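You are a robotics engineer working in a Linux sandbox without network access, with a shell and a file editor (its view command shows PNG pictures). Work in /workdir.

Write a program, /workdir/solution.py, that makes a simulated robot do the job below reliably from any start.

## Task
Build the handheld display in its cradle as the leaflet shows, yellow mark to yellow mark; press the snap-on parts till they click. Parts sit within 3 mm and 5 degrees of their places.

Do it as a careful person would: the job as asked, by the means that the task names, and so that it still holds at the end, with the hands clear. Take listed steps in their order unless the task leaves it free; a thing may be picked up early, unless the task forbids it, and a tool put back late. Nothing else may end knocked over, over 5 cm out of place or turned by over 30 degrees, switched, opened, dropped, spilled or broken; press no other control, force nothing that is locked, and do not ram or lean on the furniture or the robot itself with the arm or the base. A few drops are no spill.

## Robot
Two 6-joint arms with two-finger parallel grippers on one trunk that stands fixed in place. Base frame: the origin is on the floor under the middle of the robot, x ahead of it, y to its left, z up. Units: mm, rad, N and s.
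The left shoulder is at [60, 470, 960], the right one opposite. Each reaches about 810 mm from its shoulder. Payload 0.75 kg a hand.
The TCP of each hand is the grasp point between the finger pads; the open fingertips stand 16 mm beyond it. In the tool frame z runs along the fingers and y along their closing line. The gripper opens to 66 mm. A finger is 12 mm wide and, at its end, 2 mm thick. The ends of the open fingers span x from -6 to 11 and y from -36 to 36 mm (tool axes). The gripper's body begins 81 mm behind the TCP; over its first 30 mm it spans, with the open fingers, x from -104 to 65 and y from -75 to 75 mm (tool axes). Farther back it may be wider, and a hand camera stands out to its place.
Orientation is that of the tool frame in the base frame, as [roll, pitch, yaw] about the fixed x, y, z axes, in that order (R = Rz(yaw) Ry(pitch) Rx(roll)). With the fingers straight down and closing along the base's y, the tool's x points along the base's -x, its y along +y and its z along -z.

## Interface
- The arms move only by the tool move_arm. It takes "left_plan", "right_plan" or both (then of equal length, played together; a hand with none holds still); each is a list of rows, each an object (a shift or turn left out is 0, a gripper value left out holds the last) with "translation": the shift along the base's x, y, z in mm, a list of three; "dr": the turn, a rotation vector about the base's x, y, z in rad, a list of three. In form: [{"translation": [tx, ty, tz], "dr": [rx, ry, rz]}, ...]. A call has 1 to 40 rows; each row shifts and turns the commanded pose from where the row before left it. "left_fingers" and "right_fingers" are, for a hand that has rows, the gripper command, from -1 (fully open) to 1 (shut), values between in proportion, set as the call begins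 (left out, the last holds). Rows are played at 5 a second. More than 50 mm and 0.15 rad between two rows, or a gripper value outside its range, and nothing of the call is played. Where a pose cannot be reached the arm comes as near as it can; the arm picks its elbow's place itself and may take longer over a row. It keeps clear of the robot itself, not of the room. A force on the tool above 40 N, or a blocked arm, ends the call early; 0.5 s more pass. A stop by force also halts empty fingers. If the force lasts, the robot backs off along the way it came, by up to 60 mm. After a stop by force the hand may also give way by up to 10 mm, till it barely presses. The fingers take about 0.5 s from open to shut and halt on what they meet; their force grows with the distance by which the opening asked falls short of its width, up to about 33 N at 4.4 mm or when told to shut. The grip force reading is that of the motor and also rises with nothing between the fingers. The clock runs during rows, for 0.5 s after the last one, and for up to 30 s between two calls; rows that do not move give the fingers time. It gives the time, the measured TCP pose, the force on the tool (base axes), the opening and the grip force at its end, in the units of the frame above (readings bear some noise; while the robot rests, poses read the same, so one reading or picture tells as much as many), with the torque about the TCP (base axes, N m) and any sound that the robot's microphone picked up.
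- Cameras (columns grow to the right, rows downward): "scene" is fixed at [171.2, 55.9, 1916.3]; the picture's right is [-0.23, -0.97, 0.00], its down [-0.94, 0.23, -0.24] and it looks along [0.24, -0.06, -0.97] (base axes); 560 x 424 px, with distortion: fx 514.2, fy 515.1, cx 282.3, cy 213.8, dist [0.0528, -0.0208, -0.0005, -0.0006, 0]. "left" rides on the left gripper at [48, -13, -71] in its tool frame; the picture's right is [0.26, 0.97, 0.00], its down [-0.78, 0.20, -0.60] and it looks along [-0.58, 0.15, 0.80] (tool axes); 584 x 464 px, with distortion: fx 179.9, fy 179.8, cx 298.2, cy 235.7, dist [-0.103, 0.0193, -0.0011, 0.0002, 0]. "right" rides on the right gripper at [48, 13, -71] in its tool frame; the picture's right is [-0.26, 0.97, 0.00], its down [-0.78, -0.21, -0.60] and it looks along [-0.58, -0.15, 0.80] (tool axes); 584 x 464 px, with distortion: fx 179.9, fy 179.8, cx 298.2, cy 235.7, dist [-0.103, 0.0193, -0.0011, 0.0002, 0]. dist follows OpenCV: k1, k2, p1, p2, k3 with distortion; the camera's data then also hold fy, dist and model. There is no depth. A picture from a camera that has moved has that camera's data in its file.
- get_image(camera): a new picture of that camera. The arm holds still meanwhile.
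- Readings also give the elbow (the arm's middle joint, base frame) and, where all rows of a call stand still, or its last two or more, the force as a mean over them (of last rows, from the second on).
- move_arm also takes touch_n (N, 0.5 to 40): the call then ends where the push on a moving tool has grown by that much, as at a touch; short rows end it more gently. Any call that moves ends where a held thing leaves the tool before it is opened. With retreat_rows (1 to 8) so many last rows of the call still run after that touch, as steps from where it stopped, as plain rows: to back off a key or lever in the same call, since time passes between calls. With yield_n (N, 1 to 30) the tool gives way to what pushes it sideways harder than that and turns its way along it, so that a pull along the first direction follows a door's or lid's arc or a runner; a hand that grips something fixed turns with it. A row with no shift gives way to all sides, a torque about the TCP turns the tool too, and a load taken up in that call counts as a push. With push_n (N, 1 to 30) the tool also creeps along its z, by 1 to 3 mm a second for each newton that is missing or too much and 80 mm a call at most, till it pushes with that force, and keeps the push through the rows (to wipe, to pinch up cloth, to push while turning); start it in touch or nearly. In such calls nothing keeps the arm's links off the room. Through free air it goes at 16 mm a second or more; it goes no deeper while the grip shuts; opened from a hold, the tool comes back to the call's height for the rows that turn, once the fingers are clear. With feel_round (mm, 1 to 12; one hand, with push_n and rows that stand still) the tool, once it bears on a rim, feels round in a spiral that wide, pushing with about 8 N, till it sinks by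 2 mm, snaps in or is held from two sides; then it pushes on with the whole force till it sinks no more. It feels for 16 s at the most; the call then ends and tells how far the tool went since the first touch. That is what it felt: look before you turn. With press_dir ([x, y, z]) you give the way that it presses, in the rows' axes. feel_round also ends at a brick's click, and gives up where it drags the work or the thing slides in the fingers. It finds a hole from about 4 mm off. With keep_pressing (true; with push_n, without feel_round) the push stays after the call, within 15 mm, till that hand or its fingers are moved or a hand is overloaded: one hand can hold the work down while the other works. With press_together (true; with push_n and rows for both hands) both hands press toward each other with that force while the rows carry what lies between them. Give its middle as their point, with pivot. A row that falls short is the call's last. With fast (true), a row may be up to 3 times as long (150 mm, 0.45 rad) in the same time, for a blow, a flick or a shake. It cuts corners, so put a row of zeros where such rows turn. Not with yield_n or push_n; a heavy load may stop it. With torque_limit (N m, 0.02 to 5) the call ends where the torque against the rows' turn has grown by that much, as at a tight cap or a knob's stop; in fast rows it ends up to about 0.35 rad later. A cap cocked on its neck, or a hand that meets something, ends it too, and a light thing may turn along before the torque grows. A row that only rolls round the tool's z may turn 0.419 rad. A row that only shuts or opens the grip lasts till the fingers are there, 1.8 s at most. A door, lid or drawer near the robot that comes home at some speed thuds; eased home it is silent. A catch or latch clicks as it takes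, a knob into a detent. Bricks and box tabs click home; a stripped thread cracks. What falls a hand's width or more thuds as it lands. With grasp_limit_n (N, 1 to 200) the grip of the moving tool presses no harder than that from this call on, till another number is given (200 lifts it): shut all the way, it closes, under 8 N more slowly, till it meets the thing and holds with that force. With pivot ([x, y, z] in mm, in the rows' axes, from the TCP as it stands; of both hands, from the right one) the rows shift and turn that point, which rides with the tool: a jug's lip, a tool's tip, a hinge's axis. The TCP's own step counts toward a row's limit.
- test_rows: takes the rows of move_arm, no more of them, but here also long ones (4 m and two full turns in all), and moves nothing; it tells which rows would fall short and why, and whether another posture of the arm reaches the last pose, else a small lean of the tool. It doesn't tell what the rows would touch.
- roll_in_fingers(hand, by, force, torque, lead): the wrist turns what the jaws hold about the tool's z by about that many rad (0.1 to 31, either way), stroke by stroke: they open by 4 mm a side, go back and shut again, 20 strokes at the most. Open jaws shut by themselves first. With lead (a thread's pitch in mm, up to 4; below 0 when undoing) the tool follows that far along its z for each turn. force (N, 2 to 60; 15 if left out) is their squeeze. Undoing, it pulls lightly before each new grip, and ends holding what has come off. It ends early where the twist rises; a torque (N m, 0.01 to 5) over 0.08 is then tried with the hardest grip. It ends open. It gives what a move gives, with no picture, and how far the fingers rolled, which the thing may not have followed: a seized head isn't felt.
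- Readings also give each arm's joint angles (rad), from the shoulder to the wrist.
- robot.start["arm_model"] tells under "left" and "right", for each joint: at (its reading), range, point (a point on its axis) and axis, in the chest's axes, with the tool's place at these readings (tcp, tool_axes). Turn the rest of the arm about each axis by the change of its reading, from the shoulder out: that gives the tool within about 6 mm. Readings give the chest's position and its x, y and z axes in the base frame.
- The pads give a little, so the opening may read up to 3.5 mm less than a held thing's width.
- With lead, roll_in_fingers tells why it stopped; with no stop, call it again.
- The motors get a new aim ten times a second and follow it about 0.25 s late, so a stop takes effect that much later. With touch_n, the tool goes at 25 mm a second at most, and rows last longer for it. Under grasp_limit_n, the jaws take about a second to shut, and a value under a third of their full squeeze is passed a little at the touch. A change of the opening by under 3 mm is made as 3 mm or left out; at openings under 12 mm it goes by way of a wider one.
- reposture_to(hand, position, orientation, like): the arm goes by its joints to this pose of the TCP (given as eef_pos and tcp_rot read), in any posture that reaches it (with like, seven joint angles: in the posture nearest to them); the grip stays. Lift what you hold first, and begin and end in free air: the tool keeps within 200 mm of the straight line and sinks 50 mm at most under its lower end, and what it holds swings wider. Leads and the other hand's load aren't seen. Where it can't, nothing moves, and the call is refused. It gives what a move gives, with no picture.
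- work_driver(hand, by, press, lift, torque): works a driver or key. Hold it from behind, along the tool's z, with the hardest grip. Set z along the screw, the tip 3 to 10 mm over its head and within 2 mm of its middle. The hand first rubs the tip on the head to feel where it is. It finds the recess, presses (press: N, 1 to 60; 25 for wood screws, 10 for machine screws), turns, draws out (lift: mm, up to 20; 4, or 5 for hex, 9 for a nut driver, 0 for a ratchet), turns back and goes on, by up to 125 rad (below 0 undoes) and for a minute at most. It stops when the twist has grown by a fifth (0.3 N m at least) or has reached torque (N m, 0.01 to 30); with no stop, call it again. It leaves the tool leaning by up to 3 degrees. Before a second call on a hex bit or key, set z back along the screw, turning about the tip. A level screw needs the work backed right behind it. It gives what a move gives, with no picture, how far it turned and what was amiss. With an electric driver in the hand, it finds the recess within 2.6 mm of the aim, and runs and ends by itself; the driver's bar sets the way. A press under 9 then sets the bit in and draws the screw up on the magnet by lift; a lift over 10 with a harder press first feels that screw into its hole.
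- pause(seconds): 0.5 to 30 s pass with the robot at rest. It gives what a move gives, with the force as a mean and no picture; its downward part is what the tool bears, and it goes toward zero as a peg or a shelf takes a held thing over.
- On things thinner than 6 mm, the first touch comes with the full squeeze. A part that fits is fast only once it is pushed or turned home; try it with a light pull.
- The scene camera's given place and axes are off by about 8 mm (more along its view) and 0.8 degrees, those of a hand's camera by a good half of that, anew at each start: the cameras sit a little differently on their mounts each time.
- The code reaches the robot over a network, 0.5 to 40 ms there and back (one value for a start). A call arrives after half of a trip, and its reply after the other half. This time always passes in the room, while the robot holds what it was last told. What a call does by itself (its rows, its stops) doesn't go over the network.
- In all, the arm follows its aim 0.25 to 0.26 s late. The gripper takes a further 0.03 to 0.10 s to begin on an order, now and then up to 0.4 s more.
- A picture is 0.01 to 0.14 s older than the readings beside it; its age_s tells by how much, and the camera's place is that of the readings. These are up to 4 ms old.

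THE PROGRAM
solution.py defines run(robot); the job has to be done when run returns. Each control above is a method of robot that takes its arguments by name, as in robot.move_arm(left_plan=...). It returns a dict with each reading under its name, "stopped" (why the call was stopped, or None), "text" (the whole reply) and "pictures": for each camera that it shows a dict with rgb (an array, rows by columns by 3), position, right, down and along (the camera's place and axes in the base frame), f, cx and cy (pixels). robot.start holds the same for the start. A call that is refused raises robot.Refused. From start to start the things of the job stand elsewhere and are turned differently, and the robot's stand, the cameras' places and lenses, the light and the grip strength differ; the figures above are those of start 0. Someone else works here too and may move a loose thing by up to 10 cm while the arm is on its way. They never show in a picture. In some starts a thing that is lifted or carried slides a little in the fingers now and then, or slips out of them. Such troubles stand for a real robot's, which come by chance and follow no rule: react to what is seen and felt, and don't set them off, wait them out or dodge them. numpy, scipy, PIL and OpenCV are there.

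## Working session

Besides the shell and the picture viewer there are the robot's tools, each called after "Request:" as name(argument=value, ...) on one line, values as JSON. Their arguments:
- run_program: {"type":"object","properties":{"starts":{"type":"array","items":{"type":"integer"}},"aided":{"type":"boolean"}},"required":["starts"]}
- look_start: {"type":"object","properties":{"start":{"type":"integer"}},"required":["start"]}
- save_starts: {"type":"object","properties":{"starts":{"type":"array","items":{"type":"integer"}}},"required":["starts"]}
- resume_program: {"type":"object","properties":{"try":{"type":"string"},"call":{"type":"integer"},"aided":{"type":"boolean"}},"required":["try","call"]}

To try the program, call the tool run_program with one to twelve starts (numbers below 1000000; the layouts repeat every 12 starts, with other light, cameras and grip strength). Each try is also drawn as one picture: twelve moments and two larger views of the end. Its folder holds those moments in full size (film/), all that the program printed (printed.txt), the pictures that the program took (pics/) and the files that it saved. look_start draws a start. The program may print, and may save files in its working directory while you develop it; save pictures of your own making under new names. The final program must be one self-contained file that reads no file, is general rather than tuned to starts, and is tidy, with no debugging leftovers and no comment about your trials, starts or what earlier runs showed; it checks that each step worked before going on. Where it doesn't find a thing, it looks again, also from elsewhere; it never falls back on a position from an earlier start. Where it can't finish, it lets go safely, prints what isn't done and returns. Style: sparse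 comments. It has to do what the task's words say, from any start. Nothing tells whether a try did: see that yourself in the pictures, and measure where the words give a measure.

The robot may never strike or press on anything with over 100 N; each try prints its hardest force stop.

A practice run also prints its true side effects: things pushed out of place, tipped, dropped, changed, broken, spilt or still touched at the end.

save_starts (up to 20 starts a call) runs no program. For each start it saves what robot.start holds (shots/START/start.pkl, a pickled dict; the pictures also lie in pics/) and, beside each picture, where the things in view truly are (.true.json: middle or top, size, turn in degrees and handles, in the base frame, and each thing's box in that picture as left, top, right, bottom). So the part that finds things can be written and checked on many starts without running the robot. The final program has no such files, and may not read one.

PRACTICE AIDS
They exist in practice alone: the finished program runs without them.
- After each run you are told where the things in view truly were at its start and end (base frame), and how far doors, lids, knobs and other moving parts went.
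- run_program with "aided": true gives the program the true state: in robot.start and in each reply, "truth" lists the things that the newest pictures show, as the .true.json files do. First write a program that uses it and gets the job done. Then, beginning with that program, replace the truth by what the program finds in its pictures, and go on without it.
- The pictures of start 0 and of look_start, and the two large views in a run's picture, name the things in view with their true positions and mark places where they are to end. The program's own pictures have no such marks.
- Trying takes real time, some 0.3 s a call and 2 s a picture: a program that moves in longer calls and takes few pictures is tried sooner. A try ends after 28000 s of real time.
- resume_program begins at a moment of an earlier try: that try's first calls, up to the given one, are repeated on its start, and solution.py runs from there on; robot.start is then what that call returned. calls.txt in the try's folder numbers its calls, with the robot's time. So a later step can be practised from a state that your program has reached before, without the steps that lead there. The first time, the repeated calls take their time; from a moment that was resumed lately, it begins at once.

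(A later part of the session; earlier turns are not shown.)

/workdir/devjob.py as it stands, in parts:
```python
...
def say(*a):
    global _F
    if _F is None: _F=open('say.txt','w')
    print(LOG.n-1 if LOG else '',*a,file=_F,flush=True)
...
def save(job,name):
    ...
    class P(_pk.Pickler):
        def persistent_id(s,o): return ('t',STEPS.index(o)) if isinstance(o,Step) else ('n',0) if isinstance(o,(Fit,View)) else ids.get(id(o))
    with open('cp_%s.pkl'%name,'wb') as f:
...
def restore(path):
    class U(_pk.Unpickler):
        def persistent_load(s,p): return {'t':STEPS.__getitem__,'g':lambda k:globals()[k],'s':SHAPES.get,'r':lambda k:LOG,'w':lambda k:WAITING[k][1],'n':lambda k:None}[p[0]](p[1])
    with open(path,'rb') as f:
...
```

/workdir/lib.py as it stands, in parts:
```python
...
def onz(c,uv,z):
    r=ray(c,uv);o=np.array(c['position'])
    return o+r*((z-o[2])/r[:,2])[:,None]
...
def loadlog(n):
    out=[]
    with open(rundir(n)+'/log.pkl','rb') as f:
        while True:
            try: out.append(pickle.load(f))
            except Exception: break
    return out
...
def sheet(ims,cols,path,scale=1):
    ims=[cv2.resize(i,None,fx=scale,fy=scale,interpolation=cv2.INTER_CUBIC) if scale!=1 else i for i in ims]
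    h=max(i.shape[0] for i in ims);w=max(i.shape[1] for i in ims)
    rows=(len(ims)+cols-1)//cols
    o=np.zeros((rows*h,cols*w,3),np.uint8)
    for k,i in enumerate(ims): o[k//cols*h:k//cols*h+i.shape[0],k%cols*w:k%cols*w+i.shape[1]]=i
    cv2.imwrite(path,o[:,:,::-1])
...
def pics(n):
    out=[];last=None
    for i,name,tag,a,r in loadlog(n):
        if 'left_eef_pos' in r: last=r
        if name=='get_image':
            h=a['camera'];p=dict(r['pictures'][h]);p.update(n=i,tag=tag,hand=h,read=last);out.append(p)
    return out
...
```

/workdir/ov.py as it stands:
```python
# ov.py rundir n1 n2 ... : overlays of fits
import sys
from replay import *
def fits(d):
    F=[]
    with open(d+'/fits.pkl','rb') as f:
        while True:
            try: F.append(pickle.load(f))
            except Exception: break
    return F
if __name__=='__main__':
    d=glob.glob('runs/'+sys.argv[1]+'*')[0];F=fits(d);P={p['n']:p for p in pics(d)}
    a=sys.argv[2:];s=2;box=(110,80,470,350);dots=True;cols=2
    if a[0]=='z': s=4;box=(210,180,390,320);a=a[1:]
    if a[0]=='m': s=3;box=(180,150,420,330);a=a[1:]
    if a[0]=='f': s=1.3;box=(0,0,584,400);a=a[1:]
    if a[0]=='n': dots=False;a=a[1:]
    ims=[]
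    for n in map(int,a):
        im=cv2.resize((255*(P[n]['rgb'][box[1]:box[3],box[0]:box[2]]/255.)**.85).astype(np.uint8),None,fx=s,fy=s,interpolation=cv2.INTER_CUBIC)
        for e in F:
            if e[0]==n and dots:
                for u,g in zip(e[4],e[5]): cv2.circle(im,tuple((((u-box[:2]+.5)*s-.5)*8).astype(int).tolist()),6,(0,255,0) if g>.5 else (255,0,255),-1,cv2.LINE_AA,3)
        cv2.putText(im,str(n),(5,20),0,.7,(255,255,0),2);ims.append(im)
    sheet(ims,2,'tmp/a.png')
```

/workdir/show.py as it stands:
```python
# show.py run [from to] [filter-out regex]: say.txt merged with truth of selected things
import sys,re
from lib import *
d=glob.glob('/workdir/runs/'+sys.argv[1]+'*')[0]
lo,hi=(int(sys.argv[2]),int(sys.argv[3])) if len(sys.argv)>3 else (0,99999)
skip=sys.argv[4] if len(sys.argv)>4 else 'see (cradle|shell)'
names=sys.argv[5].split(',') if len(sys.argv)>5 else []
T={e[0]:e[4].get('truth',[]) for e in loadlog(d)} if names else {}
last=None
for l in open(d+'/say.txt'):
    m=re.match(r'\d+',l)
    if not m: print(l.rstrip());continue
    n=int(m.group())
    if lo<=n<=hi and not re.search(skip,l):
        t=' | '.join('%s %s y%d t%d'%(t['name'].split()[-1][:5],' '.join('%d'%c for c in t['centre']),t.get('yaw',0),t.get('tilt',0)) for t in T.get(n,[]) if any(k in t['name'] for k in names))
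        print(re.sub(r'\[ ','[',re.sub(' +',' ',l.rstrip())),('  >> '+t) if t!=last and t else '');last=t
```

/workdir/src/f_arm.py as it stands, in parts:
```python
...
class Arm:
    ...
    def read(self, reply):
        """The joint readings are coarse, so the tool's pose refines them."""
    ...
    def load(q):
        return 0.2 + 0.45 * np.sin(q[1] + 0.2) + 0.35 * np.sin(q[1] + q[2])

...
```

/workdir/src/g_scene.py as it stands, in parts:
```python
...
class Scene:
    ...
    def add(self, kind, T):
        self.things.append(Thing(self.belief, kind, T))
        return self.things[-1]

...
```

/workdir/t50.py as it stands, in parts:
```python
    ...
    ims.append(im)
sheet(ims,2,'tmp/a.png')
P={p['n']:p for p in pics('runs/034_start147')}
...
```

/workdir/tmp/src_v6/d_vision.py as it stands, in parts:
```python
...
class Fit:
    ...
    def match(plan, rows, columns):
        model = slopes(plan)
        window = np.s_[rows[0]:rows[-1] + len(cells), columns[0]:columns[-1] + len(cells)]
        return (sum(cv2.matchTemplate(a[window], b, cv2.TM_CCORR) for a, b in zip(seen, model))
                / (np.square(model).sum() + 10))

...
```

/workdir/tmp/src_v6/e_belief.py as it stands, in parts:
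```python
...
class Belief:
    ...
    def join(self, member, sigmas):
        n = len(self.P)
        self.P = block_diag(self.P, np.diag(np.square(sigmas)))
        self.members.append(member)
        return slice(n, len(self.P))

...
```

```bash
cd /workdir && sed -i "s/return ('t',STEPS.index(o)) if isinstance(o,Step) else/return ('t',STEPS.index(o)) if isinstance(o,Step) and o in STEPS else ('u',tuple(o)) if isinstance(o,Step) else/; s/{'t':STEPS.__getitem__,/{'t':STEPS.__getitem__,'u':lambda k:Step(*k),/" devjob.py && cat > rs.py <<'E'
# rs.py RUN : per drop summary
import sys,re
from lib import *
KEY={'knob':'wheel','red cap':'red key','yellow cap':'yellow key','green cap':'green key','cover':'front cover'}
for d in sorted(glob.glob('/workdir/runs/'+sys.argv[1]+'*')):
    T={e[0]:e[4].get('truth',[]) for e in loadlog(d) if e[1]=='get_image'}
    S=open(d+'/say.txt').read().split('\n');print('==',d[-12:]);cur=None
    for l in S:
        m=re.match(r'(\d+) (DROPPED (.*?) \[|TROUBLE the part slipped|RESULT|  adopt|retrieve|CHECKPOINT)',l)
        k=re.match(r'\d+ ([a-z][a-z ]+) (left|right) \[',l)
        if k and not k.group(1).startswith('retr'): kind=k.group(1)
        if not m: continue
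        n=int(m.group(1))
        if 'DROPPED' in l or 'slipped' in l and not cur:
            cur=n;k=min(x for x in T if x>n)
            print(' ',n,kind,'hand',re.findall(r'\[[^\]]*\]',l)[:1],'->',[(t['centre'],t.get('yaw'),t.get('tilt')) for t in T[k] if KEY.get(kind,kind) in t['name']][-4:])
        elif 'RESULT' in l: print('    ',' '.join(l.split()[:4]),'calls',n-(cur or n))
        elif 'CHECKPOINT' in l: cur=None
E
python3 rs.py 039 | sed 's/\.0//g'
```

```text
== 039_start148
  179 battery hand ['[374.1 -10.1 840.5]'] -> [([380, -1, 745], -90, 0)]
     245 RESULT ok 2 calls 66
  550 light guide hand ['[495.9  18.9 826.6]'] -> [([501, 9, 776], -90, 0)]
     591 RESULT ok 9 calls 41
  827 cover hand ['[495.7 -14.  810.2]'] -> [([500, -10, 776], -90, 0)]
     866 RESULT ok 13 calls 39
  948 yellow cap hand ['[ 528.9 -131.5  846. ]'] -> [([521, -144, 746], -168, 180)]
     1233 RESULT FAIL 15 calls 285
== 039_start149
  179 battery hand ['[375.   -9.2 840.9]'] -> [([379, 0, 745], -89, 0)]
     249 RESULT ok 2 calls 70
  315 spacer hand ['[491.7  42.5 839.6]'] -> [([614, -255, 752], -74, 0), ([484, 50, 760], -41, 0), ([500, 48, 760], -57, 0), ([657, -405, 752], -74, 0)]
     491 RESULT FAIL 4 calls 176
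  705 light guide hand ['[449.  273.4 844.5]'] -> [([463, 258, 754], -90, 20)]
     946 RESULT FAIL 9 calls 241
     1127 RESULT FAIL 10 calls 0
  1214 bezel hand ['[514.1 258.5 833. ]'] -> [([517, 245, 758], -86, 4)]
     1307 RESULT ok 12 calls 93
  1332 cover hand ['[ 513.5 -210.8  842. ]'] -> [([517, -206, 751], -86, 0)]
     1419 RESULT ok 13 calls 87
  1648 knob hand ['[397.7 -17.3 857.1]'] -> []
     1958 RESULT FAIL 17 calls 310
== 039_start150
  106 speaker hand [] -> [([355, -151, 754], -175, 92)]
     393 RESULT FAIL 1 calls 287
== 039_start151
  330 spacer hand ['[ 601.3 -240.9  833.2]'] -> [([615, -225, 752], -94, 0), ([486, 50, 760], -46, 0), ([515, 51, 760], -63, 0), ([610, -382, 752], -92, 0)]
     384 RESULT ok 5 calls 54
  453 board hand ['[423.7 -19.6 834.2]'] -> [([431, -19, 760], -89, 15)]
     562 RESULT FAIL 7 calls 109
== 039_start152
  220 spacer hand ['[ 616.9 -232.2  832.7]'] -> [([624, -225, 752], -90, 0), ([623, -277, 752], -90, 0), ([624, -329, 752], -90, 0), ([624, -381, 752], -90, 0)]
     273 RESULT ok 3 calls 53
  295 spacer hand ['[374.6 -12.6 838.3]'] -> [([484, 50, 760], -60, 0), ([388, -14, 746], -142, 90), ([624, -329, 752], -90, 0), ([624, -381, 752], -90, 0)]
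     418 RESULT ok 4 calls 123
  528 board hand ['[465.7 318.9 833.9]'] -> [([415, 329, 747], -106, 169)]
     617 RESULT FAIL 7 calls 89
== 039_start153
  65 shell hand ['[ 414.2 -101.1  839.9]'] -> [([404, -59, 752], -89, 0)]
     134 RESULT ok 0 calls 69
  669 spacer hand ['[381.3 -12.4 841.6]'] -> [([381, -5, 746], -87, 0)]
     728 RESULT ok 3 calls 59
  978 light guide hand ['[484.3 202.8 844.2]'] -> [([497, 194, 754], -53, 22)]
     1061 RESULT ok 9 calls 83
  1217 bezel hand ['[568.4 358.6 827.1]'] -> [([577, 355, 757], -77, 6)]
     1321 RESULT FAIL 12 calls 104
  1350 cover hand ['[501.9 -17.2 828.5]'] -> [([501, -11, 776], -89, 0)]
     1393 RESULT ok 13 calls 43
  1420 red cap hand ['[ 673.7 -156.5  845.7]'] -> [([662, -119, 746], -174, 95)]
     1533 RESULT FAIL 14 calls 113
== 039_start154
  68 shell hand ['[ 367.6 -184.3  847.7]'] -> [([371, -177, 752], -58, 0)]
     136 RESULT ok 0 calls 68
  156 speaker hand ['[ 480.9 -409.2  839.4]'] -> [([493, -400, 745], -91, 0)]
     233 RESULT ok 1 calls 77
  366 spacer hand ['[377.7 -15.3 843.9]'] -> [([484, 50, 760], -73, 0), ([384, -5, 746], -63, 0)]
     421 RESULT ok 4 calls 55
  776 screen hand ['[512.1 219.3 842.5]'] -> [([513, 210, 758], -99, 0)]
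     1040 RESULT FAIL 11 calls 264
== 039_start155
  66 shell hand ['[ 347.6 -156.6  838.5]'] -> [([355, -152, 752], -125, 0)]
     126 RESULT ok 0 calls 60
  414 spacer hand ['[373.1 -11.3 843. ]'] -> [([484, -70, 760], -56, 0), ([514, 50, 760], -70, 0), ([381, -3, 746], -59, 0), ([484, 50, 760], -20, 0)]
     468 RESULT ok 6 calls 54
  527 frame hand ['[467.  208.7 845.3]'] -> [([435, 182, 752], -101, 17)]
     600 RESULT ok 8 calls 73
  618 light guide hand ['[550.1 376.3 827.9]'] -> [([552, 370, 758], -91, 0)]
     711 RESULT ok 9 calls 93
  905 bezel hand ['[396.4  -1.9 847.1]'] -> [([402, -7, 743], -89, 0)]
     981 RESULT ok 12 calls 76
  1211 green cap hand ['[ 515.9 -147.9  846. ]'] -> [([447, -127, 746], -135, 95)]
     1451 RESULT FAIL 16 calls 240
```

```bash
cd /workdir && python3 show.py 039_start148 948 1240 ' see (cradle|shell|board|cover|frame)|nudge' 'yellow' | cut -c1-200 | head -60; python3 show.py 039_start155 1211 1460 ' see (cradle|shell|board|cover|frame)|nudge' 'green' | cut -c1-200 | head -48
```

```text
948 DROPPED yellow cap [528.9 -131.5 846. ] [504.6 -108.1 846.7]   >> cap 521 -144 746 y-168 t180
948 TROUBLE harness drop 
954 sight [(0.49, [517.0, -142.0, 740.0], 'yellow cap'), (0.47, [517.0, -142.0, 740.0], 'yellow cap'), (0.47, [517.0, -142.0, 740.0], 'flipped yellow cap')] 
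958 sight [(0.44, [517.0, -143.0, 740.0], 'flipped yellow cap'), (0.42, [517.0, -143.0, 740.0], 'yellow cap'), (0.34, [517.0, -143.0, 746.0], 'flipped yellow cap')] 
964 sight [(0.44, [517.0, -142.0, 740.0], 'yellow cap'), (0.43, [518.0, -141.0, 740.0], 'yellow cap'), (0.43, [518.0, -141.0, 740.0], 'yellow cap')] 
969 sight [(0.52, [517.0, -141.0, 740.0], 'yellow cap'), (0.51, [517.0, -141.0, 740.0], 'yellow cap'), (0.51, [517.0, -141.0, 740.0], 'yellow cap')] 
969 adopt flipped yellow cap 0.44 [516.6 -142.6 740. ] 0 0 
969 tell apart [('yellow cap', 0), ('flipped yellow cap', 0)] [80.3 44. ] 
973 see flipped yellow cap OK 0.74 n28 s2 [-0. -0.5 4.2 -0.5 -0.1 -0. ] 
973 retrieve flipped yellow cap right 0.6 (3, np.float64(2.5)) 59.99999999999999 38.0 True 
978 see flipped yellow cap OK 0.72 n36 s2 [-1. 0.1 1. 0.6 -1.2 0. ] 
981 see flipped yellow cap OK 0.74 n31 s2 [0.5 -0.2 0.5 0.4 0. -0. ] 
991 gripped 12.2 18.5 [-1.7 -0.9 2.7]   >> cap 521 -143 747 y-168 t179
992 put down [375.8 -24.1 758.3] [-0. 0.8 -0.7]   >> cap 521 -143 824 y-167 t179
1011 sight [(0.48, [376.0, -12.0, 740.0], 'tipped yellow cap'), (0.45, [376.0, -11.0, 740.0], 'yellow cap'), (0.43, [376.0, -11.0, 740.0], 'yellow cap')]   >> cap 381 -14 746 y3 t95
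1014 sight [(0.49, [376.0, -12.0, 740.0], 'tipped yellow cap'), (0.38, [376.0, -12.0, 740.0], 'yellow cap'), (0.37, [377.0, -12.0, 740.0], 'yellow cap')] 
1014 adopt tipped yellow cap 0.49 [375.9 -12.3 740. ] 87 0 
1015 see tipped yellow cap OK 0.63 n39 s2 [-0.7 -0. 1.4 -0.1 0.2 12.3] 
1020 see tipped yellow cap NO 0.00 n0 s0 [0. 0. 0. 0. 0. 0.] 
1021 see tipped yellow cap NO 0.00 n0 s0 [0. 0. 0. 0. 0. 0.] 
1027 see tipped yellow cap NO 0.00 n0 s0 [0. 0. 0. 0. 0. 0.] 
1028 see tipped yellow cap NO 0.00 n0 s0 [0. 0. 0. 0. 0. 0.] 
1028 retrieve tipped yellow cap right 4.8 (3, np.float64(2.9508670131795025)) 0.0 32.0 False 
1034 see tipped yellow cap OK 0.70 n41 s4 [-0.1 -0.3 0.9 0.3 0.9 13.9] 
1037 see tipped yellow cap OK 0.72 n40 s3 [-0.3 -0.6 2.6 0.1 1.1 7.6] 
1047 gripped 12.2 18.0 [-5.6 -4.6 5.3] 
1048 put down [375.5 -18.2 757.3] [-0. 0.5 -0.8]   >> cap 380 -15 821 y4 t95
1066 sight [(0.52, [376.0, -7.0, 740.0], 'tipped yellow cap'), (0.45, [376.0, -6.0, 740.0], 'yellow cap'), (0.43, [376.0, -7.0, 740.0], 'yellow cap')]   >> cap 380 -9 746 y5 t95
1070 sight [(0.44, [376.0, -7.0, 740.0], 'tipped yellow cap'), (0.35, [376.0, -6.0, 740.0], 'flipped yellow cap'), (0.35, [376.0, -6.0, 740.0], 'yellow cap')] 
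1076 sight [(0.53, [376.0, -6.0, 740.0], 'tipped yellow cap'), (0.47, [377.0, -6.0, 740.0], 'tipped yellow cap'), (0.44, [377.0, -6.0, 740.0], 'yellow cap')] 
1081 sight [(0.34, [379.0, -9.0, 746.0], 'tipped yellow cap'), (0.31, [376.0, -5.0, 740.0], 'yellow cap'), (0.29, [377.0, -6.0, 740.0], 'yellow cap')] 
1081 adopt tipped yellow cap 0.44 [375.7 -7.3 740. ] 90 0 
1085 see tipped yellow cap OK 0.64 n40 s4 [0.4 -0.2 1.4 0.3 0.3 12.1] 
1090 see tipped yellow cap NO 0.00 n0 s0 [0. 0. 0. 0. 0. 0.] 
1091 see tipped yellow cap NO 0.00 n0 s0 [0. 0. 0. 0. 0. 0.] 
1097 see tipped yellow cap NO 0.00 n0 s0 [0. 0. 0. 0. 0. 0.] 
1098 see tipped yellow cap NO 0.00 n0 s0 [0. 0. 0. 0. 0. 0.] 
1098 retrieve tipped yellow cap right 4.9 (3, np.float64(2.9508670131795025)) 0.0 32.0 False 
1104 see tipped yellow cap OK 0.69 n40 s2 [-0.6 0.1 0.5 -0.1 1. -1.6] 
1107 see tipped yellow cap OK 0.75 n39 s4 [-0.7 -0.6 3.2 0.1 0.9 1.6] 
1116 gripped 12.2 18.4 [-4.7 -4.1 3.2]   >> cap 381 -8 746 y5 t95
1117 put down [375.5 -16.8 757.4] [-0. 0.5 -0.8]   >> cap 379 -9 823 y6 t95
1135 sight [(0.5, [375.0, -6.0, 740.0], 'tipped yellow cap'), (0.47, [375.0, -5.0, 740.0], 'yellow cap'), (0.43, [376.0, -6.0, 740.0], 'yellow cap')]   >> cap 380 -8 746 y5 t95
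1139 sight [(0.47, [375.0, -7.0, 740.0], 'tipped yellow cap'), (0.37, [376.0, -6.0, 740.0], 'yellow cap'), (0.37, [376.0, -6.0, 740.0], 'flipped yellow cap')] 
1145 sight [(0.53, [375.0, -6.0, 740.0], 'tipped yellow cap'), (0.46, [376.0, -6.0, 740.0], 'yellow cap'), (0.43, [376.0, -6.0, 740.0], 'yellow cap')] 
1150 sight [(0.34, [380.0, -9.0, 746.0], 'tipped yellow cap'), (0.34, [376.0, -5.0, 740.0], 'yellow cap'), (0.32, [377.0, -6.0, 740.0], 'yellow cap')] 
1155 sight [] 
1160 sight [] 
1165 sight [] 
1165 TROUBLE the yellow cap is nowhere to be seen 
1169 sight [(0.43, [375.0, -6.0, 740.0], 'tipped yellow cap'), (0.42, [376.0, -6.0, 740.0], 'yellow cap'), (0.4, [376.0, -6.0, 740.0], 'yellow cap')] 
1173 sight [(0.44, [375.0, -6.0, 740.0], 'tipped yellow cap'), (0.37, [376.0, -6.0, 740.0], 'yellow cap'), (0.36, [376.0, -6.0, 740.0], 'yellow cap')] 
1179 sight [(0.54, [376.0, -6.0, 740.0], 'tipped yellow cap'), (0.46, [377.0, -6.0, 740.0], 'tipped yellow cap'), (0.45, [376.0, -6.0, 740.0], 'yellow cap')] 
1184 sight [(0.46, [376.0, -7.0, 740.0], 'tipped yellow cap'), (0.35, [379.0, -9.0, 746.0], 'tipped yellow cap'), (0.3, [376.0, -6.0, 740.0], 'yellow cap')] 
1189 sight [] 
1194 sight [] 
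1199 sight [] 
1199 TROUBLE the yellow cap is nowhere to be seen 
1203 sight [(0.45, [375.0, -6.0, 740.0], 'tipped yellow cap'), (0.39, [376.0, -6.0, 740.0], 'yellow cap'), (0.38, [376.0, -6.0, 740.0], 'yellow cap')] 
1207 sight [(0.45, [375.0, -6.0, 740.0], 'tipped yellow cap'), (0.37, [376.0, -6.0, 740.0], 'yellow cap'), (0.37, [376.0, -6.0, 740.0], 'flipped yellow cap')] 
1211 DROPPED green cap [515.9 -147.9 846. ] [512.6 -143.1 846.3]   >> cap 447 -127 746 y-135 t95
1211 TROUBLE harness drop 
1217 sight [(0.29, [444.0, -129.0, 740.0], 'green cap'), (0.28, [443.0, -129.0, 740.0], 'tipped green cap'), (0.25, [444.0, -132.0, 746.0], 'tipped green cap')] 
1221 sight [(0.37, [442.0, -129.0, 740.0], 'tipped green cap'), (0.36, [441.0, -129.0, 740.0], 'green cap'), (0.33, [441.0, -129.0, 740.0], 'flipped green cap')] 
1227 sight [] 
1232 sight [(0.45, [443.0, -128.0, 740.0], 'green cap'), (0.41, [440.0, -128.0, 740.0], 'tipped green cap'), (0.27, [443.0, -127.0, 740.0], 'flipped green cap')] 
1232 adopt tipped green cap 0.37 [441.7 -129.4 740. ] 109 0 
1236 see tipped green cap OK 0.52 n39 s1 [-0.2 -0.3 2.4 0. 0.7 11.9] 
1241 see tipped green cap NO 0.00 n0 s0 [0. 0. 0. 0. 0. 0.] 
1242 see tipped green cap NO 0.00 n0 s0 [0. 0. 0. 0. 0. 0.] 
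1248 see tipped green cap NO 0.00 n0 s0 [0. 0. 0. 0. 0. 0.] 
1249 see tipped green cap NO 0.00 n0 s0 [0. 0. 0. 0. 0. 0.] 
1249 retrieve tipped green cap right 5.3 (3, np.float64(2.9508670131795025)) 0.0 32.0 False 
1255 see tipped green cap OK 0.41 n41 s1 [-0.2 -0.3 -0. -0. 0.2 -48.4] 
1258 see tipped green cap OK 0.45 n32 s12 [0.3 1.9 0.1 -0. -0. 4.7] 
1268 gripped 11.8 17.5 [-5.3 -3.3 4.9] 
1269 put down [374.1 -21.6 757.7] [0. 0.5 -0.8]   >> cap 447 -126 823 y-134 t95
1286 sight [(0.39, [375.0, -11.0, 740.0], 'green cap'), (0.36, [375.0, -11.0, 740.0], 'flipped green cap'), (0.33, [374.0, -11.0, 740.0], 'tipped green cap')]   >> cap 381 -9 746 y-153 t95
1290 sight [(0.38, [376.0, -11.0, 740.0], 'tipped green cap'), (0.36, [376.0, -11.0, 740.0], 'green cap'), (0.34, [376.0, -11.0, 740.0], 'flipped green cap')] 
1296 sight [(0.43, [376.0, -10.0, 740.0], 'green cap'), (0.39, [376.0, -10.0, 740.0], 'tipped green cap'), (0.37, [376.0, -10.0, 740.0], 'flipped green cap')] 
1301 sight [(0.37, [375.0, -11.0, 740.0], 'tipped green cap'), (0.31, [379.0, -11.0, 740.0], 'green cap'), (0.3, [379.0, -11.0, 740.0], 'flipped green cap')] 
1301 adopt tipped green cap 0.38 [376. -11.5 740. ] 89 0 
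1305 see tipped green cap OK 0.54 n39 s1 [0.1 0.1 2.4 0.1 0.4 24.7] 
1310 see tipped green cap NO 0.00 n0 s0 [0. 0. 0. 0. 0. 0.] 
1311 see tipped green cap NO 0.00 n0 s0 [0. 0. 0. 0. 0. 0.] 
1317 see tipped green cap NO 0.00 n0 s0 [0. 0. 0. 0. 0. 0.] 
1318 see tipped green cap NO 0.00 n0 s0 [0. 0. 0. 0. 0. 0.] 
1318 retrieve tipped green cap right 4.5 (3, np.float64(2.9508670131795025)) 0.0 32.0 False 
1324 see tipped green cap OK 0.41 n41 s1 [-0.6 -0.3 0.7 0.1 -0.1 -40.3] 
1327 see tipped green cap OK 0.48 n32 s1 [0.3 -0.4 0.2 0. -0.1 5.6] 
1337 gripped 11.8 18.8 [-4.8 -4.8 2.4]   >> cap 383 -8 747 y-165 t95
1338 put down [374.1 -20.4 757.7] [0. 0.5 -0.8]   >> cap 382 -8 823 y-165 t95
1353 sight [(0.39, [373.0, -12.0, 740.0], 'green cap'), (0.37, [374.0, -12.0, 740.0], 'flipped green cap'), (0.34, [372.0, -12.0, 740.0], 'tipped green cap')]   >> cap 379 -10 746 y-172 t95
1357 sight [(0.4, [374.0, -12.0, 740.0], 'tipped green cap'), (0.37, [374.0, -12.0, 740.0], 'green cap'), (0.34, [374.0, -12.0, 740.0], 'flipped green cap')] 
1363 sight [(0.43, [374.0, -11.0, 740.0], 'green cap'), (0.39, [374.0, -11.0, 740.0], 'tipped green cap'), (0.39, [374.0, -11.0, 740.0], 'flipped green cap')] 
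1368 sight [(0.36, [374.0, -12.0, 740.0], 'tipped green cap'), (0.31, [377.0, -12.0, 740.0], 'green cap'), (0.29, [378.0, -12.0, 740.0], 'flipped green cap')] 
1373 sight [] 
1378 sight [] 
1383 sight [] 
1383 TROUBLE the green cap is nowhere to be seen 
1387 sight [(0.37, [373.0, -11.0, 740.0], 'green cap'), (0.35, [374.0, -12.0, 740.0], 'tipped green cap'), (0.33, [373.0, -11.0, 740.0], 'flipped green cap')] 
1391 sight [(0.39, [374.0, -12.0, 740.0], 'green cap'), (0.38, [374.0, -12.0, 740.0], 'tipped green cap'), (0.36, [374.0, -12.0, 740.0], 'flipped green cap')] 
1397 sight [(0.43, [374.0, -11.0, 740.0], 'green cap'), (0.4, [374.0, -11.0, 740.0], 'tipped green cap'), (0.38, [374.0, -11.0, 740.0], 'flipped green cap')] 
1402 sight [(0.34, [374.0, -12.0, 740.0], 'tipped green cap'), (0.33, [375.0, -11.0, 740.0], 'green cap'), (0.28, [376.0, -12.0, 740.0], 'green cap')] 
1407 sight [] 
1412 sight [] 
1417 sight [] 
1417 TROUBLE the green cap is nowhere to be seen 
```

```bash
cd /workdir && cat > pz.py <<'E'
# pz.py name half RUN:n ... : crops round the true place of a named thing (uses the aided truth boxes)
import sys
from lib import *
import glob
name,half=sys.argv[1],int(sys.argv[2]);ims=[];C={}
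for x in sys.argv[3:]:
    r,n=x.split(':')[:2];nm=(x.split(':')+[name])[2];d=glob.glob('runs/*'+r)[-1]
    if d not in C: C[d]=[e for e in loadlog(d) if e[1]=='get_image']
    e=[e for e in C[d] if e[0]>=int(n)][0];p=list(e[4]['pictures'].values())[0];rgb=np.asarray(p['rgb'])
    t=[t for t in e[4]['truth'] if nm in t['name']]
    if not ims: print(t[:1])
    if t:
        t=min(t,key=lambda t:np.hypot(*(np.array(t['centre'][:2])-p['position'][:2])))
        q=np.array([p['right'],p['down'],p['along']])@(np.array(t['centre'])-p['position']);xy=q[:2]/q[2];r2=xy@xy
        u,v=xy*(1-.103*r2+.0193*r2*r2)*180+(p['cx'],p['cy'])
    else: u,v=298,200
    M=np.array([[300/half/2,0,150-u*150/half],[0,150/half,150-v*150/half]],float)
    im=cv2.warpAffine(rgb,M,(300,300),flags=cv2.INTER_CUBIC)
    cv2.putText(im,'%s:%d'%(r[-3:],e[0]),(5,20),0,.6,(255,255,0),2);ims.append(im)
sheet(ims,5,'tmp/a.png')
E
python3 pz.py yellow 32 148:958 148:1014 148:1020 148:1021 148:1037 155:1221:green 155:1236:green 155:1241:green 155:1242:green 155:1290:green; python3 show.py 039_start149 1648 1960 ' see (cradle|shell|board|cover|frame)|nudge' 'wheel' | cut -c1-200 | head -32
```

```text
[{'name': 'yellow key cap', 'centre': [521.0, -144.0, 746.0], 'size': [13.0, 13.0, 12.0], 'yaw': -168.0, 'tilt': 180, 'foot_top_z': [740.0, 752.0]}]
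1648 DROPPED knob [397.7 -17.3 857.1] [494.7 -69.2 856.7] 
1648 TROUBLE harness drop 
1653 sight [(0.29, [498.0, -5.0, 781.0], 'tipped knob'), (0.23, [402.0, -11.0, 746.0], 'knob'), (0.23, [402.0, -11.0, 746.0], 'knob')] 
1657 sight [(0.28, [490.0, -4.0, 781.0], 'knob'), (0.21, [501.0, 22.0, 781.0], 'tipped knob'), (0.19, [371.0, 141.0, 746.0], 'tipped knob')] 
1662 sight [(0.22, [401.0, -11.0, 746.0], 'knob'), (0.21, [401.0, -11.0, 746.0], 'knob')] 
1668 sight [(0.4, [486.0, -1.0, 781.0], 'tipped knob'), (0.39, [401.0, -9.0, 740.0], 'flipped knob'), (0.36, [489.0, -3.0, 781.0], 'tipped knob')] 
1672 sight [(0.28, [490.0, -3.0, 781.0], 'flipped knob'), (0.28, [490.0, -1.0, 781.0], 'knob'), (0.28, [488.0, 24.0, 781.0], 'tipped knob')] 
1678 sight [(0.43, [401.0, -10.0, 740.0], 'flipped knob'), (0.41, [400.0, -10.0, 740.0], 'knob'), (0.4, [399.0, -9.0, 740.0], 'knob')] 
1678 adopt flipped knob 0.28 [490.3 -2.6 780.6] 0 0 
1678 tell apart [('knob', 0), ('flipped knob', 0)] [15.2 20.3] 
1682 see knob NO 0.40 n121 s0 [0.3 0.6 -0. -0. -0. -0. ] 
1682 knob right [30. 0. 75. 165.] 
1687 see knob NO 0.33 n132 s0 [0.3 -0.2 -0. -0.1 0.1 0. ] 
1687 TROUBLE the knob is not where it was 
1688 sight [(0.43, [401.0, -10.0, 740.0], 'knob'), (0.41, [401.0, -10.0, 740.0], 'flipped knob'), (0.4, [400.0, -9.0, 740.0], 'knob')] 
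1692 sight [(0.2, [401.0, -11.0, 746.0], 'knob'), (0.2, [401.0, -11.0, 746.0], 'knob')] 
1698 sight [(0.32, [502.0, 31.0, 781.0], 'tipped knob'), (0.22, [502.0, 1.0, 781.0], 'tipped knob')] 
1704 sight [(0.41, [504.0, 27.0, 781.0], 'tipped knob'), (0.39, [401.0, -9.0, 740.0], 'flipped knob'), (0.35, [401.0, -9.0, 740.0], 'knob')] 
1709 sight [(0.3, [490.0, 28.0, 781.0], 'tipped knob'), (0.25, [501.0, 28.0, 781.0], 'tipped knob'), (0.18, [493.0, -2.0, 781.0], 'tipped knob')] 
1715 sight [(0.4, [401.0, -10.0, 740.0], 'flipped knob'), (0.38, [401.0, -10.0, 740.0], 'knob'), (0.37, [401.0, -10.0, 740.0], 'knob')] 
1715 adopt tipped knob 0.32 [501.5 31.1 780.6] 90 0 
1720 see tipped knob OK 0.81 n77 s1 [-0.3 -0.6 -0.2 0.1 -1.5 -8.6] 
1726 see tipped knob NO 0.00 n0 s0 [0. 0. 0. 0. 0. 0.] 
1727 see tipped knob NO 0.00 n0 s0 [0. 0. 0. 0. 0. 0.] 
1732 see tipped knob NO 0.00 n0 s0 [0. 0. 0. 0. 0. 0.] 
1733 see tipped knob NO 0.00 n0 s0 [0. 0. 0. 0. 0. 0.] 
1733 retrieve tipped knob right 8.3 (3, np.float64(7.335440686199945)) 0.0 32.0 False 
1738 see tipped knob OK 0.65 n77 s28 [-5.8 -0.3 -1.1 0. -0.4 6.7] 
1741 see tipped knob OK 0.69 n60 s1 [0.8 -0.1 0. 0. -0.2 -1.9] 
1782 gripped 0.0 11.7 [-10.6 -8.2 1.2] 
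1782 TROUBLE the knob is not in the fingers 
1788 sight [(0.44, [401.0, -9.0, 740.0], 'flipped knob'), (0.39, [401.0, -9.0, 740.0], 'knob'), (0.35, [400.0, -11.0, 740.0], 'knob')] 
```

View /workdir/tmp/a.png

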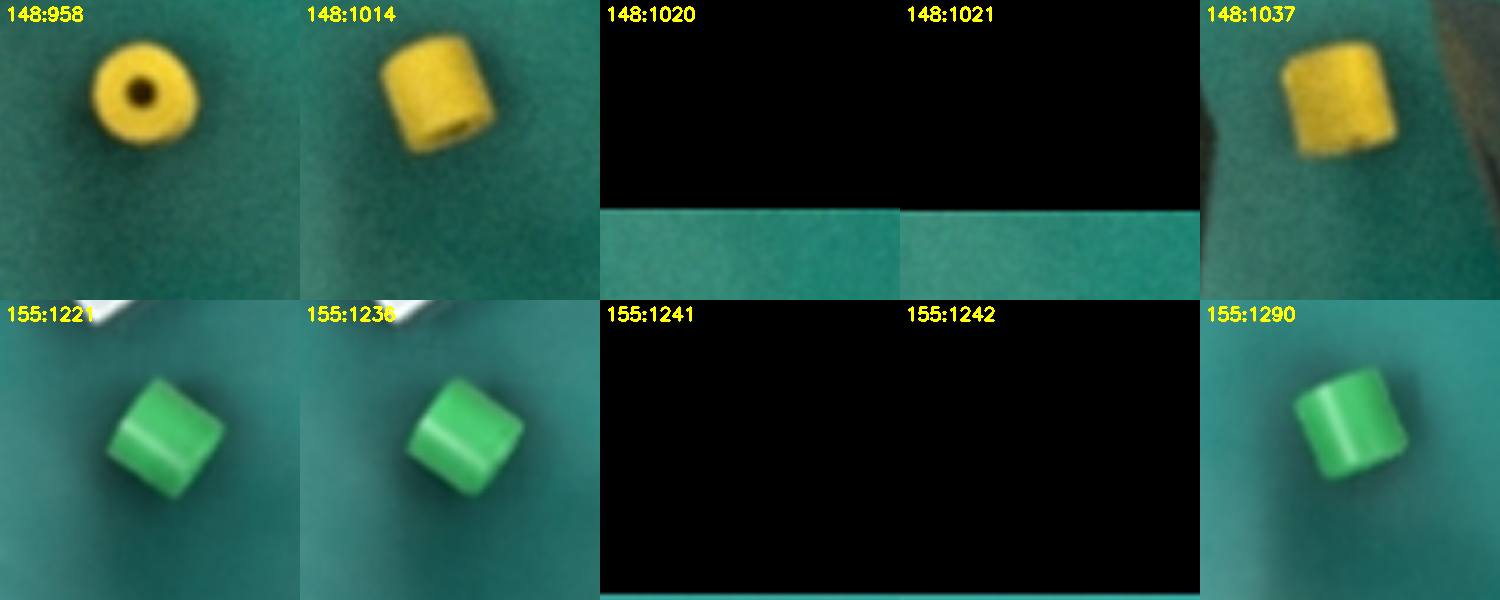

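```bash
cd /workdir && S=' see (cradle|shell|cover)|nudge'; python3 show.py 039_start151 453 520 "$S" 'board' | cut -c1-170 | head -18; python3 show.py 039_start153 1217 1260 "$S|see (board|frame)" 'bezel' | cut -c1-170 | head -8;  python3 show.py 039_start150 106 393 "$S" 'speaker' | cut -c1-190 | grep -v 'sight \[\]' | head -36; python3 show.py 039_start154 776 900 "$S|see (board|frame)" 'screen' | cut -c1-170 | head -22; python3 pz.py x 70 151:459:board 153:1223:bezel 153:1228:bezel 150:112:speaker 149:711:guide 149:321:spacer 152:534:board 153:1426:red 149:1668:wheel 154:782:screen >/dev/null
```

```text
453 DROPPED board [423.7 -19.6 834.2] [494.1 -8.1 832.4]   >> board 431 -19 760 y-89 t15
453 TROUBLE harness drop 
459 sight [(0.38, [426.0, -24.0, 743.0], 'board')] 
462 sight [(0.36, [427.0, -25.0, 746.0], 'board')] 
468 sight [(0.28, [425.0, -28.0, 740.0], 'board')] 
473 sight [(0.43, [427.0, -26.0, 744.0], 'board'), (0.43, [427.0, -25.0, 744.0], 'board')] 
473 adopt board 0.36 [426.9 -25.2 745.7] -90 14 
477 see board OK 0.63 n655 s0 [0. 0.3 0.7 13.5 -5.9 5.4] 
477 retrieve board left 16.5 (3, -2) 0.0 32.0 False 
483 see board OK 0.56 n687 s0 [0. -0.1 -0.2 3.8 -1.1 1. ] 
486 see board OK 0.60 n631 s0 [0.1 -0.2 -0. 0.8 0.1 -1.1] 
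492 TROUBLE the fingers do not get down beside the board 
498 sight [(0.4, [427.0, -24.0, 744.0], 'board')] 
502 sight [(0.35, [427.0, -25.0, 746.0], 'board')] 
508 sight [] 
513 sight [(0.44, [426.0, -25.0, 743.0], 'board'), (0.43, [426.0, -25.0, 743.0], 'board')] 
518 sight [] 
1217 DROPPED bezel [568.4 358.6 827.1] [570.4 360.1 837.4]   >> bezel 577 355 757 y-77 t6
1217 TROUBLE harness drop 
1223 sight [(0.19, [574.0, 352.0, 753.0], 'bezel')] 
1227 sight [] 
1233 sight [(0.34, [580.0, 354.0, 753.0], 'bezel'), (0.16, [736.0, 272.0, 753.0], 'bezel')] 
1238 sight [] 
1243 sight [] 
1248 sight [] 
106 STOP stopped in row 15 (right hand): the held thing left the tool; the commanded pose is now the measured one   >> speak 355 -151 754 y-175 t92
106 TROUBLE the part slipped from the fingers 
117 sight [(0.46, [362.0, -151.0, 740.0], 'tipped speaker')] 
121 sight [(0.39, [359.0, -151.0, 740.0], 'tipped speaker'), (0.27, [360.0, -152.0, 740.0], 'tipped speaker')] 
127 sight [(0.53, [535.0, -13.0, 754.0], 'tipped speaker')] 
131 adopt tipped speaker 0.39 [359.4 -150.9 740. ] 95 0 
136 see tipped speaker OK 0.63 n60 s2 [-0.1 -0. -2.9 -0.1 1.2 11.9] 
141 see tipped speaker NO 0.00 n0 s0 [0. 0. 0. 0. 0. 0.] 
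142 see tipped speaker NO 0.00 n0 s0 [0. 0. 0. 0. 0. 0.] 
148 see tipped speaker NO 0.00 n0 s0 [0. 0. 0. 0. 0. 0.] 
149 see tipped speaker NO 0.00 n0 s0 [0. 0. 0. 0. 0. 0.] 
156 see tipped speaker NO 0.00 n0 s0 [0. 0. 0. 0. 0. 0.] 
156 retrieve tipped speaker right 4.9 (3, np.float64(10.543290778759557)) 0.0 32.0 False 
161 see tipped speaker OK 0.55 n61 s8 [-0.5 1.9 0.8 0.1 -1.1 36.5] 
164 see tipped speaker OK 0.64 n50 s2 [-0.1 -0.7 -0.6 0. -0.2 -7.2] 
177 gripped 26.6 18.3 [2.2 0. 4.6]   >> speak 354 -151 754 y-177 t92
178 put down [384.1 -19.9 765.1] [0. 0.5 -0.8]   >> speak 353 -151 825 y-178 t92
199 sight [(0.48, [384.0, -11.0, 740.0], 'tipped speaker')] 
203 sight [(0.44, [384.0, -11.0, 740.0], 'tipped speaker')] 
209 sight [(0.58, [535.0, -13.0, 754.0], 'tipped speaker'), (0.53, [535.0, -37.0, 749.0], 'tipped speaker'), (0.28, [387.0, -13.0, 740.0], 'tipped speaker')] 
217 adopt tipped speaker 0.44 [383.6 -11. 740. ] 89 0 
222 see tipped speaker OK 0.62 n63 s1 [0.2 -0.1 -2.7 -0.4 0.5 -15.4] 
227 see tipped speaker NO 0.00 n0 s0 [0. 0. 0. 0. 0. 0.] 
228 see tipped speaker NO 0.00 n0 s0 [0. 0. 0. 0. 0. 0.] 
234 see tipped speaker NO 0.00 n0 s0 [0. 0. 0. 0. 0. 0.] 
235 see tipped speaker NO 0.00 n0 s0 [0. 0. 0. 0. 0. 0.] 
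235 retrieve tipped speaker right 5.3 (3, np.float64(10.543290778759557)) 0.0 32.0 False 
241 see tipped speaker OK 0.54 n59 s0 [0.2 0.1 0.2 0.1 0. -13.7] 
244 see tipped speaker OK 0.52 n51 s2 [-0.2 0.8 -0.3 -0. 0.2 2.6] 
256 gripped 26.6 19.2 [-3.5 -4. 4.4] 
257 put down [384.3 -20.2 765.5] [0. 0.5 -0.8]   >> speak 379 -11 823 y176 t92
272 sight [(0.3, [383.0, -12.0, 740.0], 'tipped speaker')]   >> speak 380 -12 754 y177 t92
282 sight [(0.47, [385.0, -12.0, 740.0], 'tipped speaker'), (0.41, [386.0, -12.0, 740.0], 'tipped speaker')] 
287 sight [(0.61, [535.0, -13.0, 754.0], 'tipped speaker'), (0.24, [388.0, -13.0, 740.0], 'tipped speaker')] 
307 TROUBLE the speaker is nowhere to be seen 
311 sight [(0.32, [384.0, -12.0, 740.0], 'tipped speaker')] 
776 DROPPED screen [512.1 219.3 842.5] [513.4 219.2 847.7]   >> scree 513 210 758 y-99 t0
776 TROUBLE harness drop 
782 sight [(0.74, [510.0, 208.0, 757.0], 'screen'), (0.56, [519.0, 261.0, 757.0], 'screen'), (0.34, [510.0, 207.0, 752.0], 'flipped screen')] 
786 sight [(0.69, [510.0, 208.0, 757.0], 'screen'), (0.32, [510.0, 208.0, 755.0], 'screen'), (0.3, [510.0, 208.0, 755.0], 'screen')] 
786 adopt screen 0.69 [509.9 207.9 757. ] -99 0 
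786 tell apart [('screen', -99), ('screen', 81), ('flipped screen', -99), ('flipped screen', 81)] [17.4 20.5 15. 15. ] 
787 see flipped screen OK 0.66 n128 s0 [0.5 0.9 0.5 0.2 -0.6 -0.4] 
787 retrieve flipped screen left 1.2 (3, 0.5) 0.0 38.0 True 
792 see flipped screen OK 0.72 n146 s2 [-0.4 -0.6 -0.8 -0.2 2.4 -4.1] 
795 see flipped screen OK 0.75 n132 s1 [-0.4 -0.3 -0.1 0.4 -0.3 0.1] 
801 gripped 39.7 6.2 [-4.1 0.6 2.6]   >> scree 514 209 758 y-99 t0
802 put down [371.1 4.1 778. ] [0.2 -0.9 -0.5]   >> scree 515 209 822 y-99 t0
823 sight [(0.73, [367.0, 16.0, 739.0], 'flipped screen'), (0.73, [367.0, 16.0, 739.0], 'flipped screen'), (0.38, [368.0, 15.0, 742.0], 'flipped screen')]   >> scree 372 
828 sight [(0.77, [368.0, 16.0, 740.0], 'flipped screen'), (0.32, [368.0, 16.0, 740.0], 'screen'), (0.3, [368.0, 16.0, 740.0], 'screen')] 
828 adopt flipped screen 0.77 [367.6 16. 739.7] 105 1 
828 tell apart [('screen', 105), ('screen', -75), ('flipped screen', 105), ('flipped screen', -75)] [30.8 33.7 10.9 10.9] 
829 see flipped screen OK 0.88 n130 s0 [-0.5 0. 0.6 -4.6 1.5 -0.9] 
829 retrieve flipped screen right 1.5 (3, 0.5) 0.0 38.0 True 
835 see flipped screen OK 0.93 n148 s0 [0.4 -0.1 -0.6 0.5 10.3 0.1] 
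838 see flipped screen OK 0.87 n132 s1 [0.1 0.3 -0.2 2.2 1. -0.6] 
845 gripped 39.7 4.5 [-3.7 -4.3 5.6]   >> scree 373 18 741 y-74 t180
846 put down [371. -27.9 777.1] [0.2 0.8 -0.5]   >> scree 373 17 819 y-74 t180
```

View /workdir/tmp/a.png

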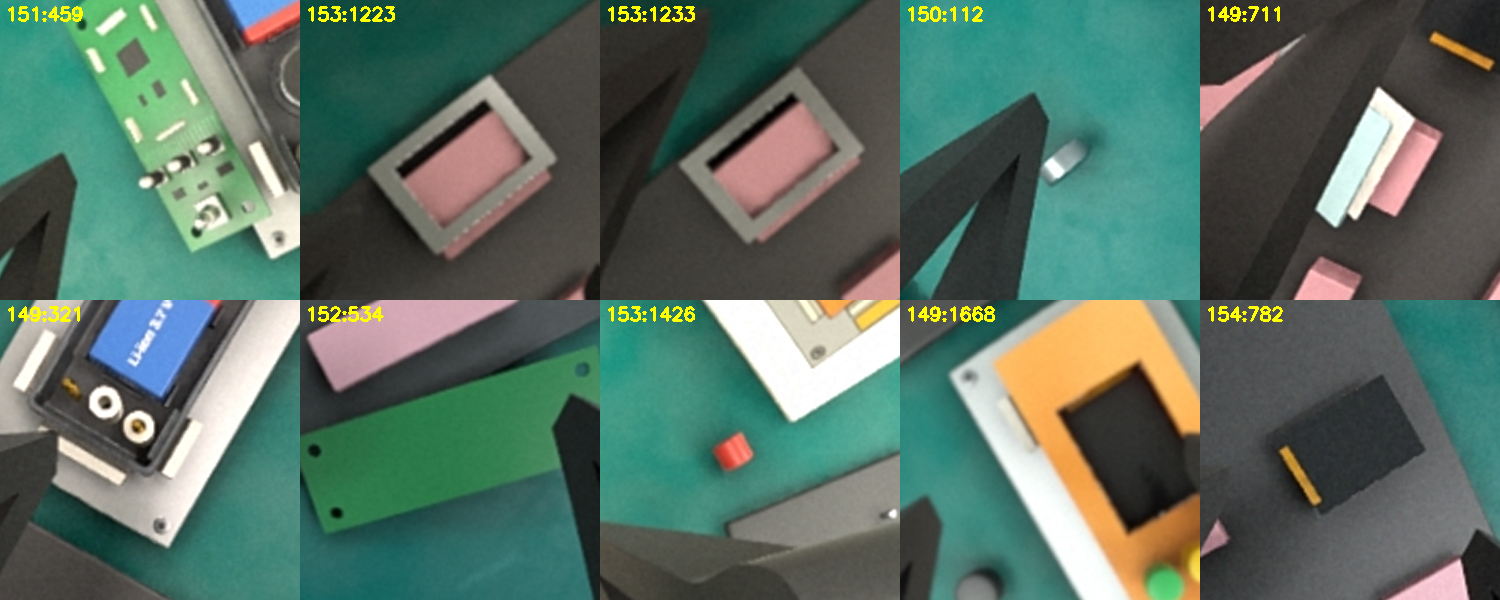

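```bash
cd /workdir && cat t45.py; python3 - <<'E'
import pickle,numpy as np
np.set_printoptions(precision=1,suppress=True,linewidth=200)
LAY=pickle.load(open('tmp/layouts.pkl','rb'))
def rel(h,t):
    a=np.radians(h['yaw']);d=np.array(t['centre'][:2])-h['centre'][:2]
    return [round(d@(np.cos(a),np.sin(a))),round(d@(-np.sin(a),np.cos(a))),round(t['yaw']-h['yaw'])]
seen=set()
for lay in range(12):
    T=list(LAY[lay].values())
    for t in T:
        if t['name'] not in seen: seen.add(t['name']);print(t['name'],t.get('centre'),t.get('size'),t.get('yaw'),t.get('foot_top_z'))
for lay in range(12):
    T=list(LAY[lay].values())
    for H,names in (('panel holder',('board','frame','guide','diffuser','screen','bezel')),('peg holder',('spacer','cap'))):
        h=[t for t in T if t['name']==H and 'yaw' in t]
        if h: print(lay,H[:3],[(t['name'].split()[-1][:3],*rel(h[0],t)) for t in T if any(n in t['name'] for n in names) and 'yaw' in t][:8])
E
```

```text
# t45.py RUN cp kind calls... : offline stray recognition with the scene of the nearest fit record
from ov import *
import solution as S
S.say=lambda *a:print('   ',*a)
def scene(d,n,kind):
    F=fits(d);e=[e for e in F if e[0]<=n][-1]
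    R=Fake(d);S.LOG=None
    J=S.Job(R);step=[s for s in S.STEPS if s.kind==kind][0];thing=None
    for k,T in e[10]:
        t=J.add(k,T)
        if k in S.MARKS and abs(T[1,3]+8)<25 and abs(T[0,3]-500)<25 or k=='cradle': J.built[k]=t
    for k,T in F[-1][10]:pass
    for s in S.STEPS:
        if s.kind==step.base and s.kind not in J.built or s.kind in('shell','board') and s.kind not in J.built:
            t=S.copy(J.built['cradle']);t.T=J.seat(s);J.built[s.kind]=t
    c=[t for t in J.things if t.kind.endswith(kind)]
    thing=min(c,key=lambda t:S.norm(t.T[:2,3]-(400,0)))
    J.belief.P[:64,:64]*=1e-3
    return J,R,step,thing
if __name__=='__main__':
    d=glob.glob('runs/'+sys.argv[1]+'*')[0];kind=sys.argv[2]
    for n in map(int,sys.argv[3:]):
        J,R,step,thing=scene(d,n,kind);p=[p for p in R.P if p['n']>=n][0]
        arm=J.arms[p['hand']=='right']
        F=fits(d);e=[e for e in F if e[1]==arm.side and e[0]<=n][-1];q=[x for x in R.P if x['n']==e[0]][0]
        v=R.goto(arm,p);C=e[6]@S.inv(S.View(q).T);v.T=C@S.View(p).T
        v.fingers=[(s,v.T@S.inv(e[6])@e[8]@S.pose((0,sd*33,0))) for sd,s in zip(S.SIDES,S.FINGERS)]
        t=time.time();r=J.recognise(arm,v,step,thing);print(n,'%.1fs'%(time.time()-t))
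        if r[0] and 'flipped '+kind in S.FLIPPED and r[2] not in S.TIPPED:
            thing.become(r[2]);thing.T=r[1];J.tell_apart(v,thing,(kind,'flipped '+kind))
back shell [356.0, -126.0, 752.0] [150.0, 58.0, 24.0] -111.0 [740.0, 764.0]
round speaker [441.0, -402.0, 745.0] [28.0, 28.0, 10.0] -122.0 [740.0, 750.0]
white spacer [631.0, -244.0, 752.0] [12.0, 12.0, 13.0] -87.0 [746.0, 759.0]
circuit board [342.0, 342.0, 771.0] [137.0, 46.0, 29.0] -100.0 [757.0, 786.0]
light guide [434.0, 365.0, 758.0] [58.0, 40.0, 3.0] -105.0 [757.0, 760.0]
diffuser [414.0, 275.0, 757.0] [58.0, 40.0, 1.0] -102.0 [757.0, 758.0]
black screen [395.0, 185.0, 758.0] [58.0, 40.0, 2.0] -99.0 [757.0, 759.0]
battery [372.0, -347.0, 745.0] [50.0, 34.0, 10.0] -84.0 [740.0, 750.0]
backlight frame [311.0, 200.0, 763.0] [68.0, 46.0, 12.0] -102.0 [757.0, 769.0]
steel bezel [497.0, 257.0, 756.0] [72.0, 50.0, 5.0] -102.0 [753.0, 758.0]
front cover [475.0, -222.0, 751.0] [150.0, 58.0, 22.0] -102.0 [740.0, 762.0]
red key cap [681.0, -241.0, 752.0] [13.0, 13.0, 12.0] -87.0 [746.0, 758.0]
yellow key cap [684.0, -293.0, 752.0] [13.0, 13.0, 12.0] -87.0 [746.0, 758.0]
black wheel cap [689.0, -397.0, 754.0] [22.0, 22.0, 16.0] -87.0 [746.0, 762.0]
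tare key [409.0, -852.0, 791.0] None None None
bench scale [335.0, -910.0, 778.0] [170.0, 200.0, 36.0] 90.0 [760.0, 796.0]
scale power key [409.0, -968.0, 791.0] None None None
panel holder [414.0, 275.0, 748.0] [284.0, 244.0, 17.0] -102.0 [740.0, 757.0]
finished display module [650.0, -896.0, 969.0] [84.0, 60.0, 2.0] -99.0 [967.0, 970.0]
green key cap [684.0, -317.0, 752.0] [13.0, 13.0, 12.0] -86.0 [746.0, 758.0]
0 pan [('boa', -51, -84, 2), ('gui', -92, 1, -3), ('dif', 0, 0, 0), ('scr', 92, 0, 3), ('fra', 95, -85, 0), ('bez', 0, 85, 0)]
6 pan [('boa', -49, -86, 2), ('gui', -92, 0, -3), ('dif', 0, 0, 0), ('scr', 92, 1, 3), ('fra', 96, -84, 0), ('bez', -1, 85, 0)]
```

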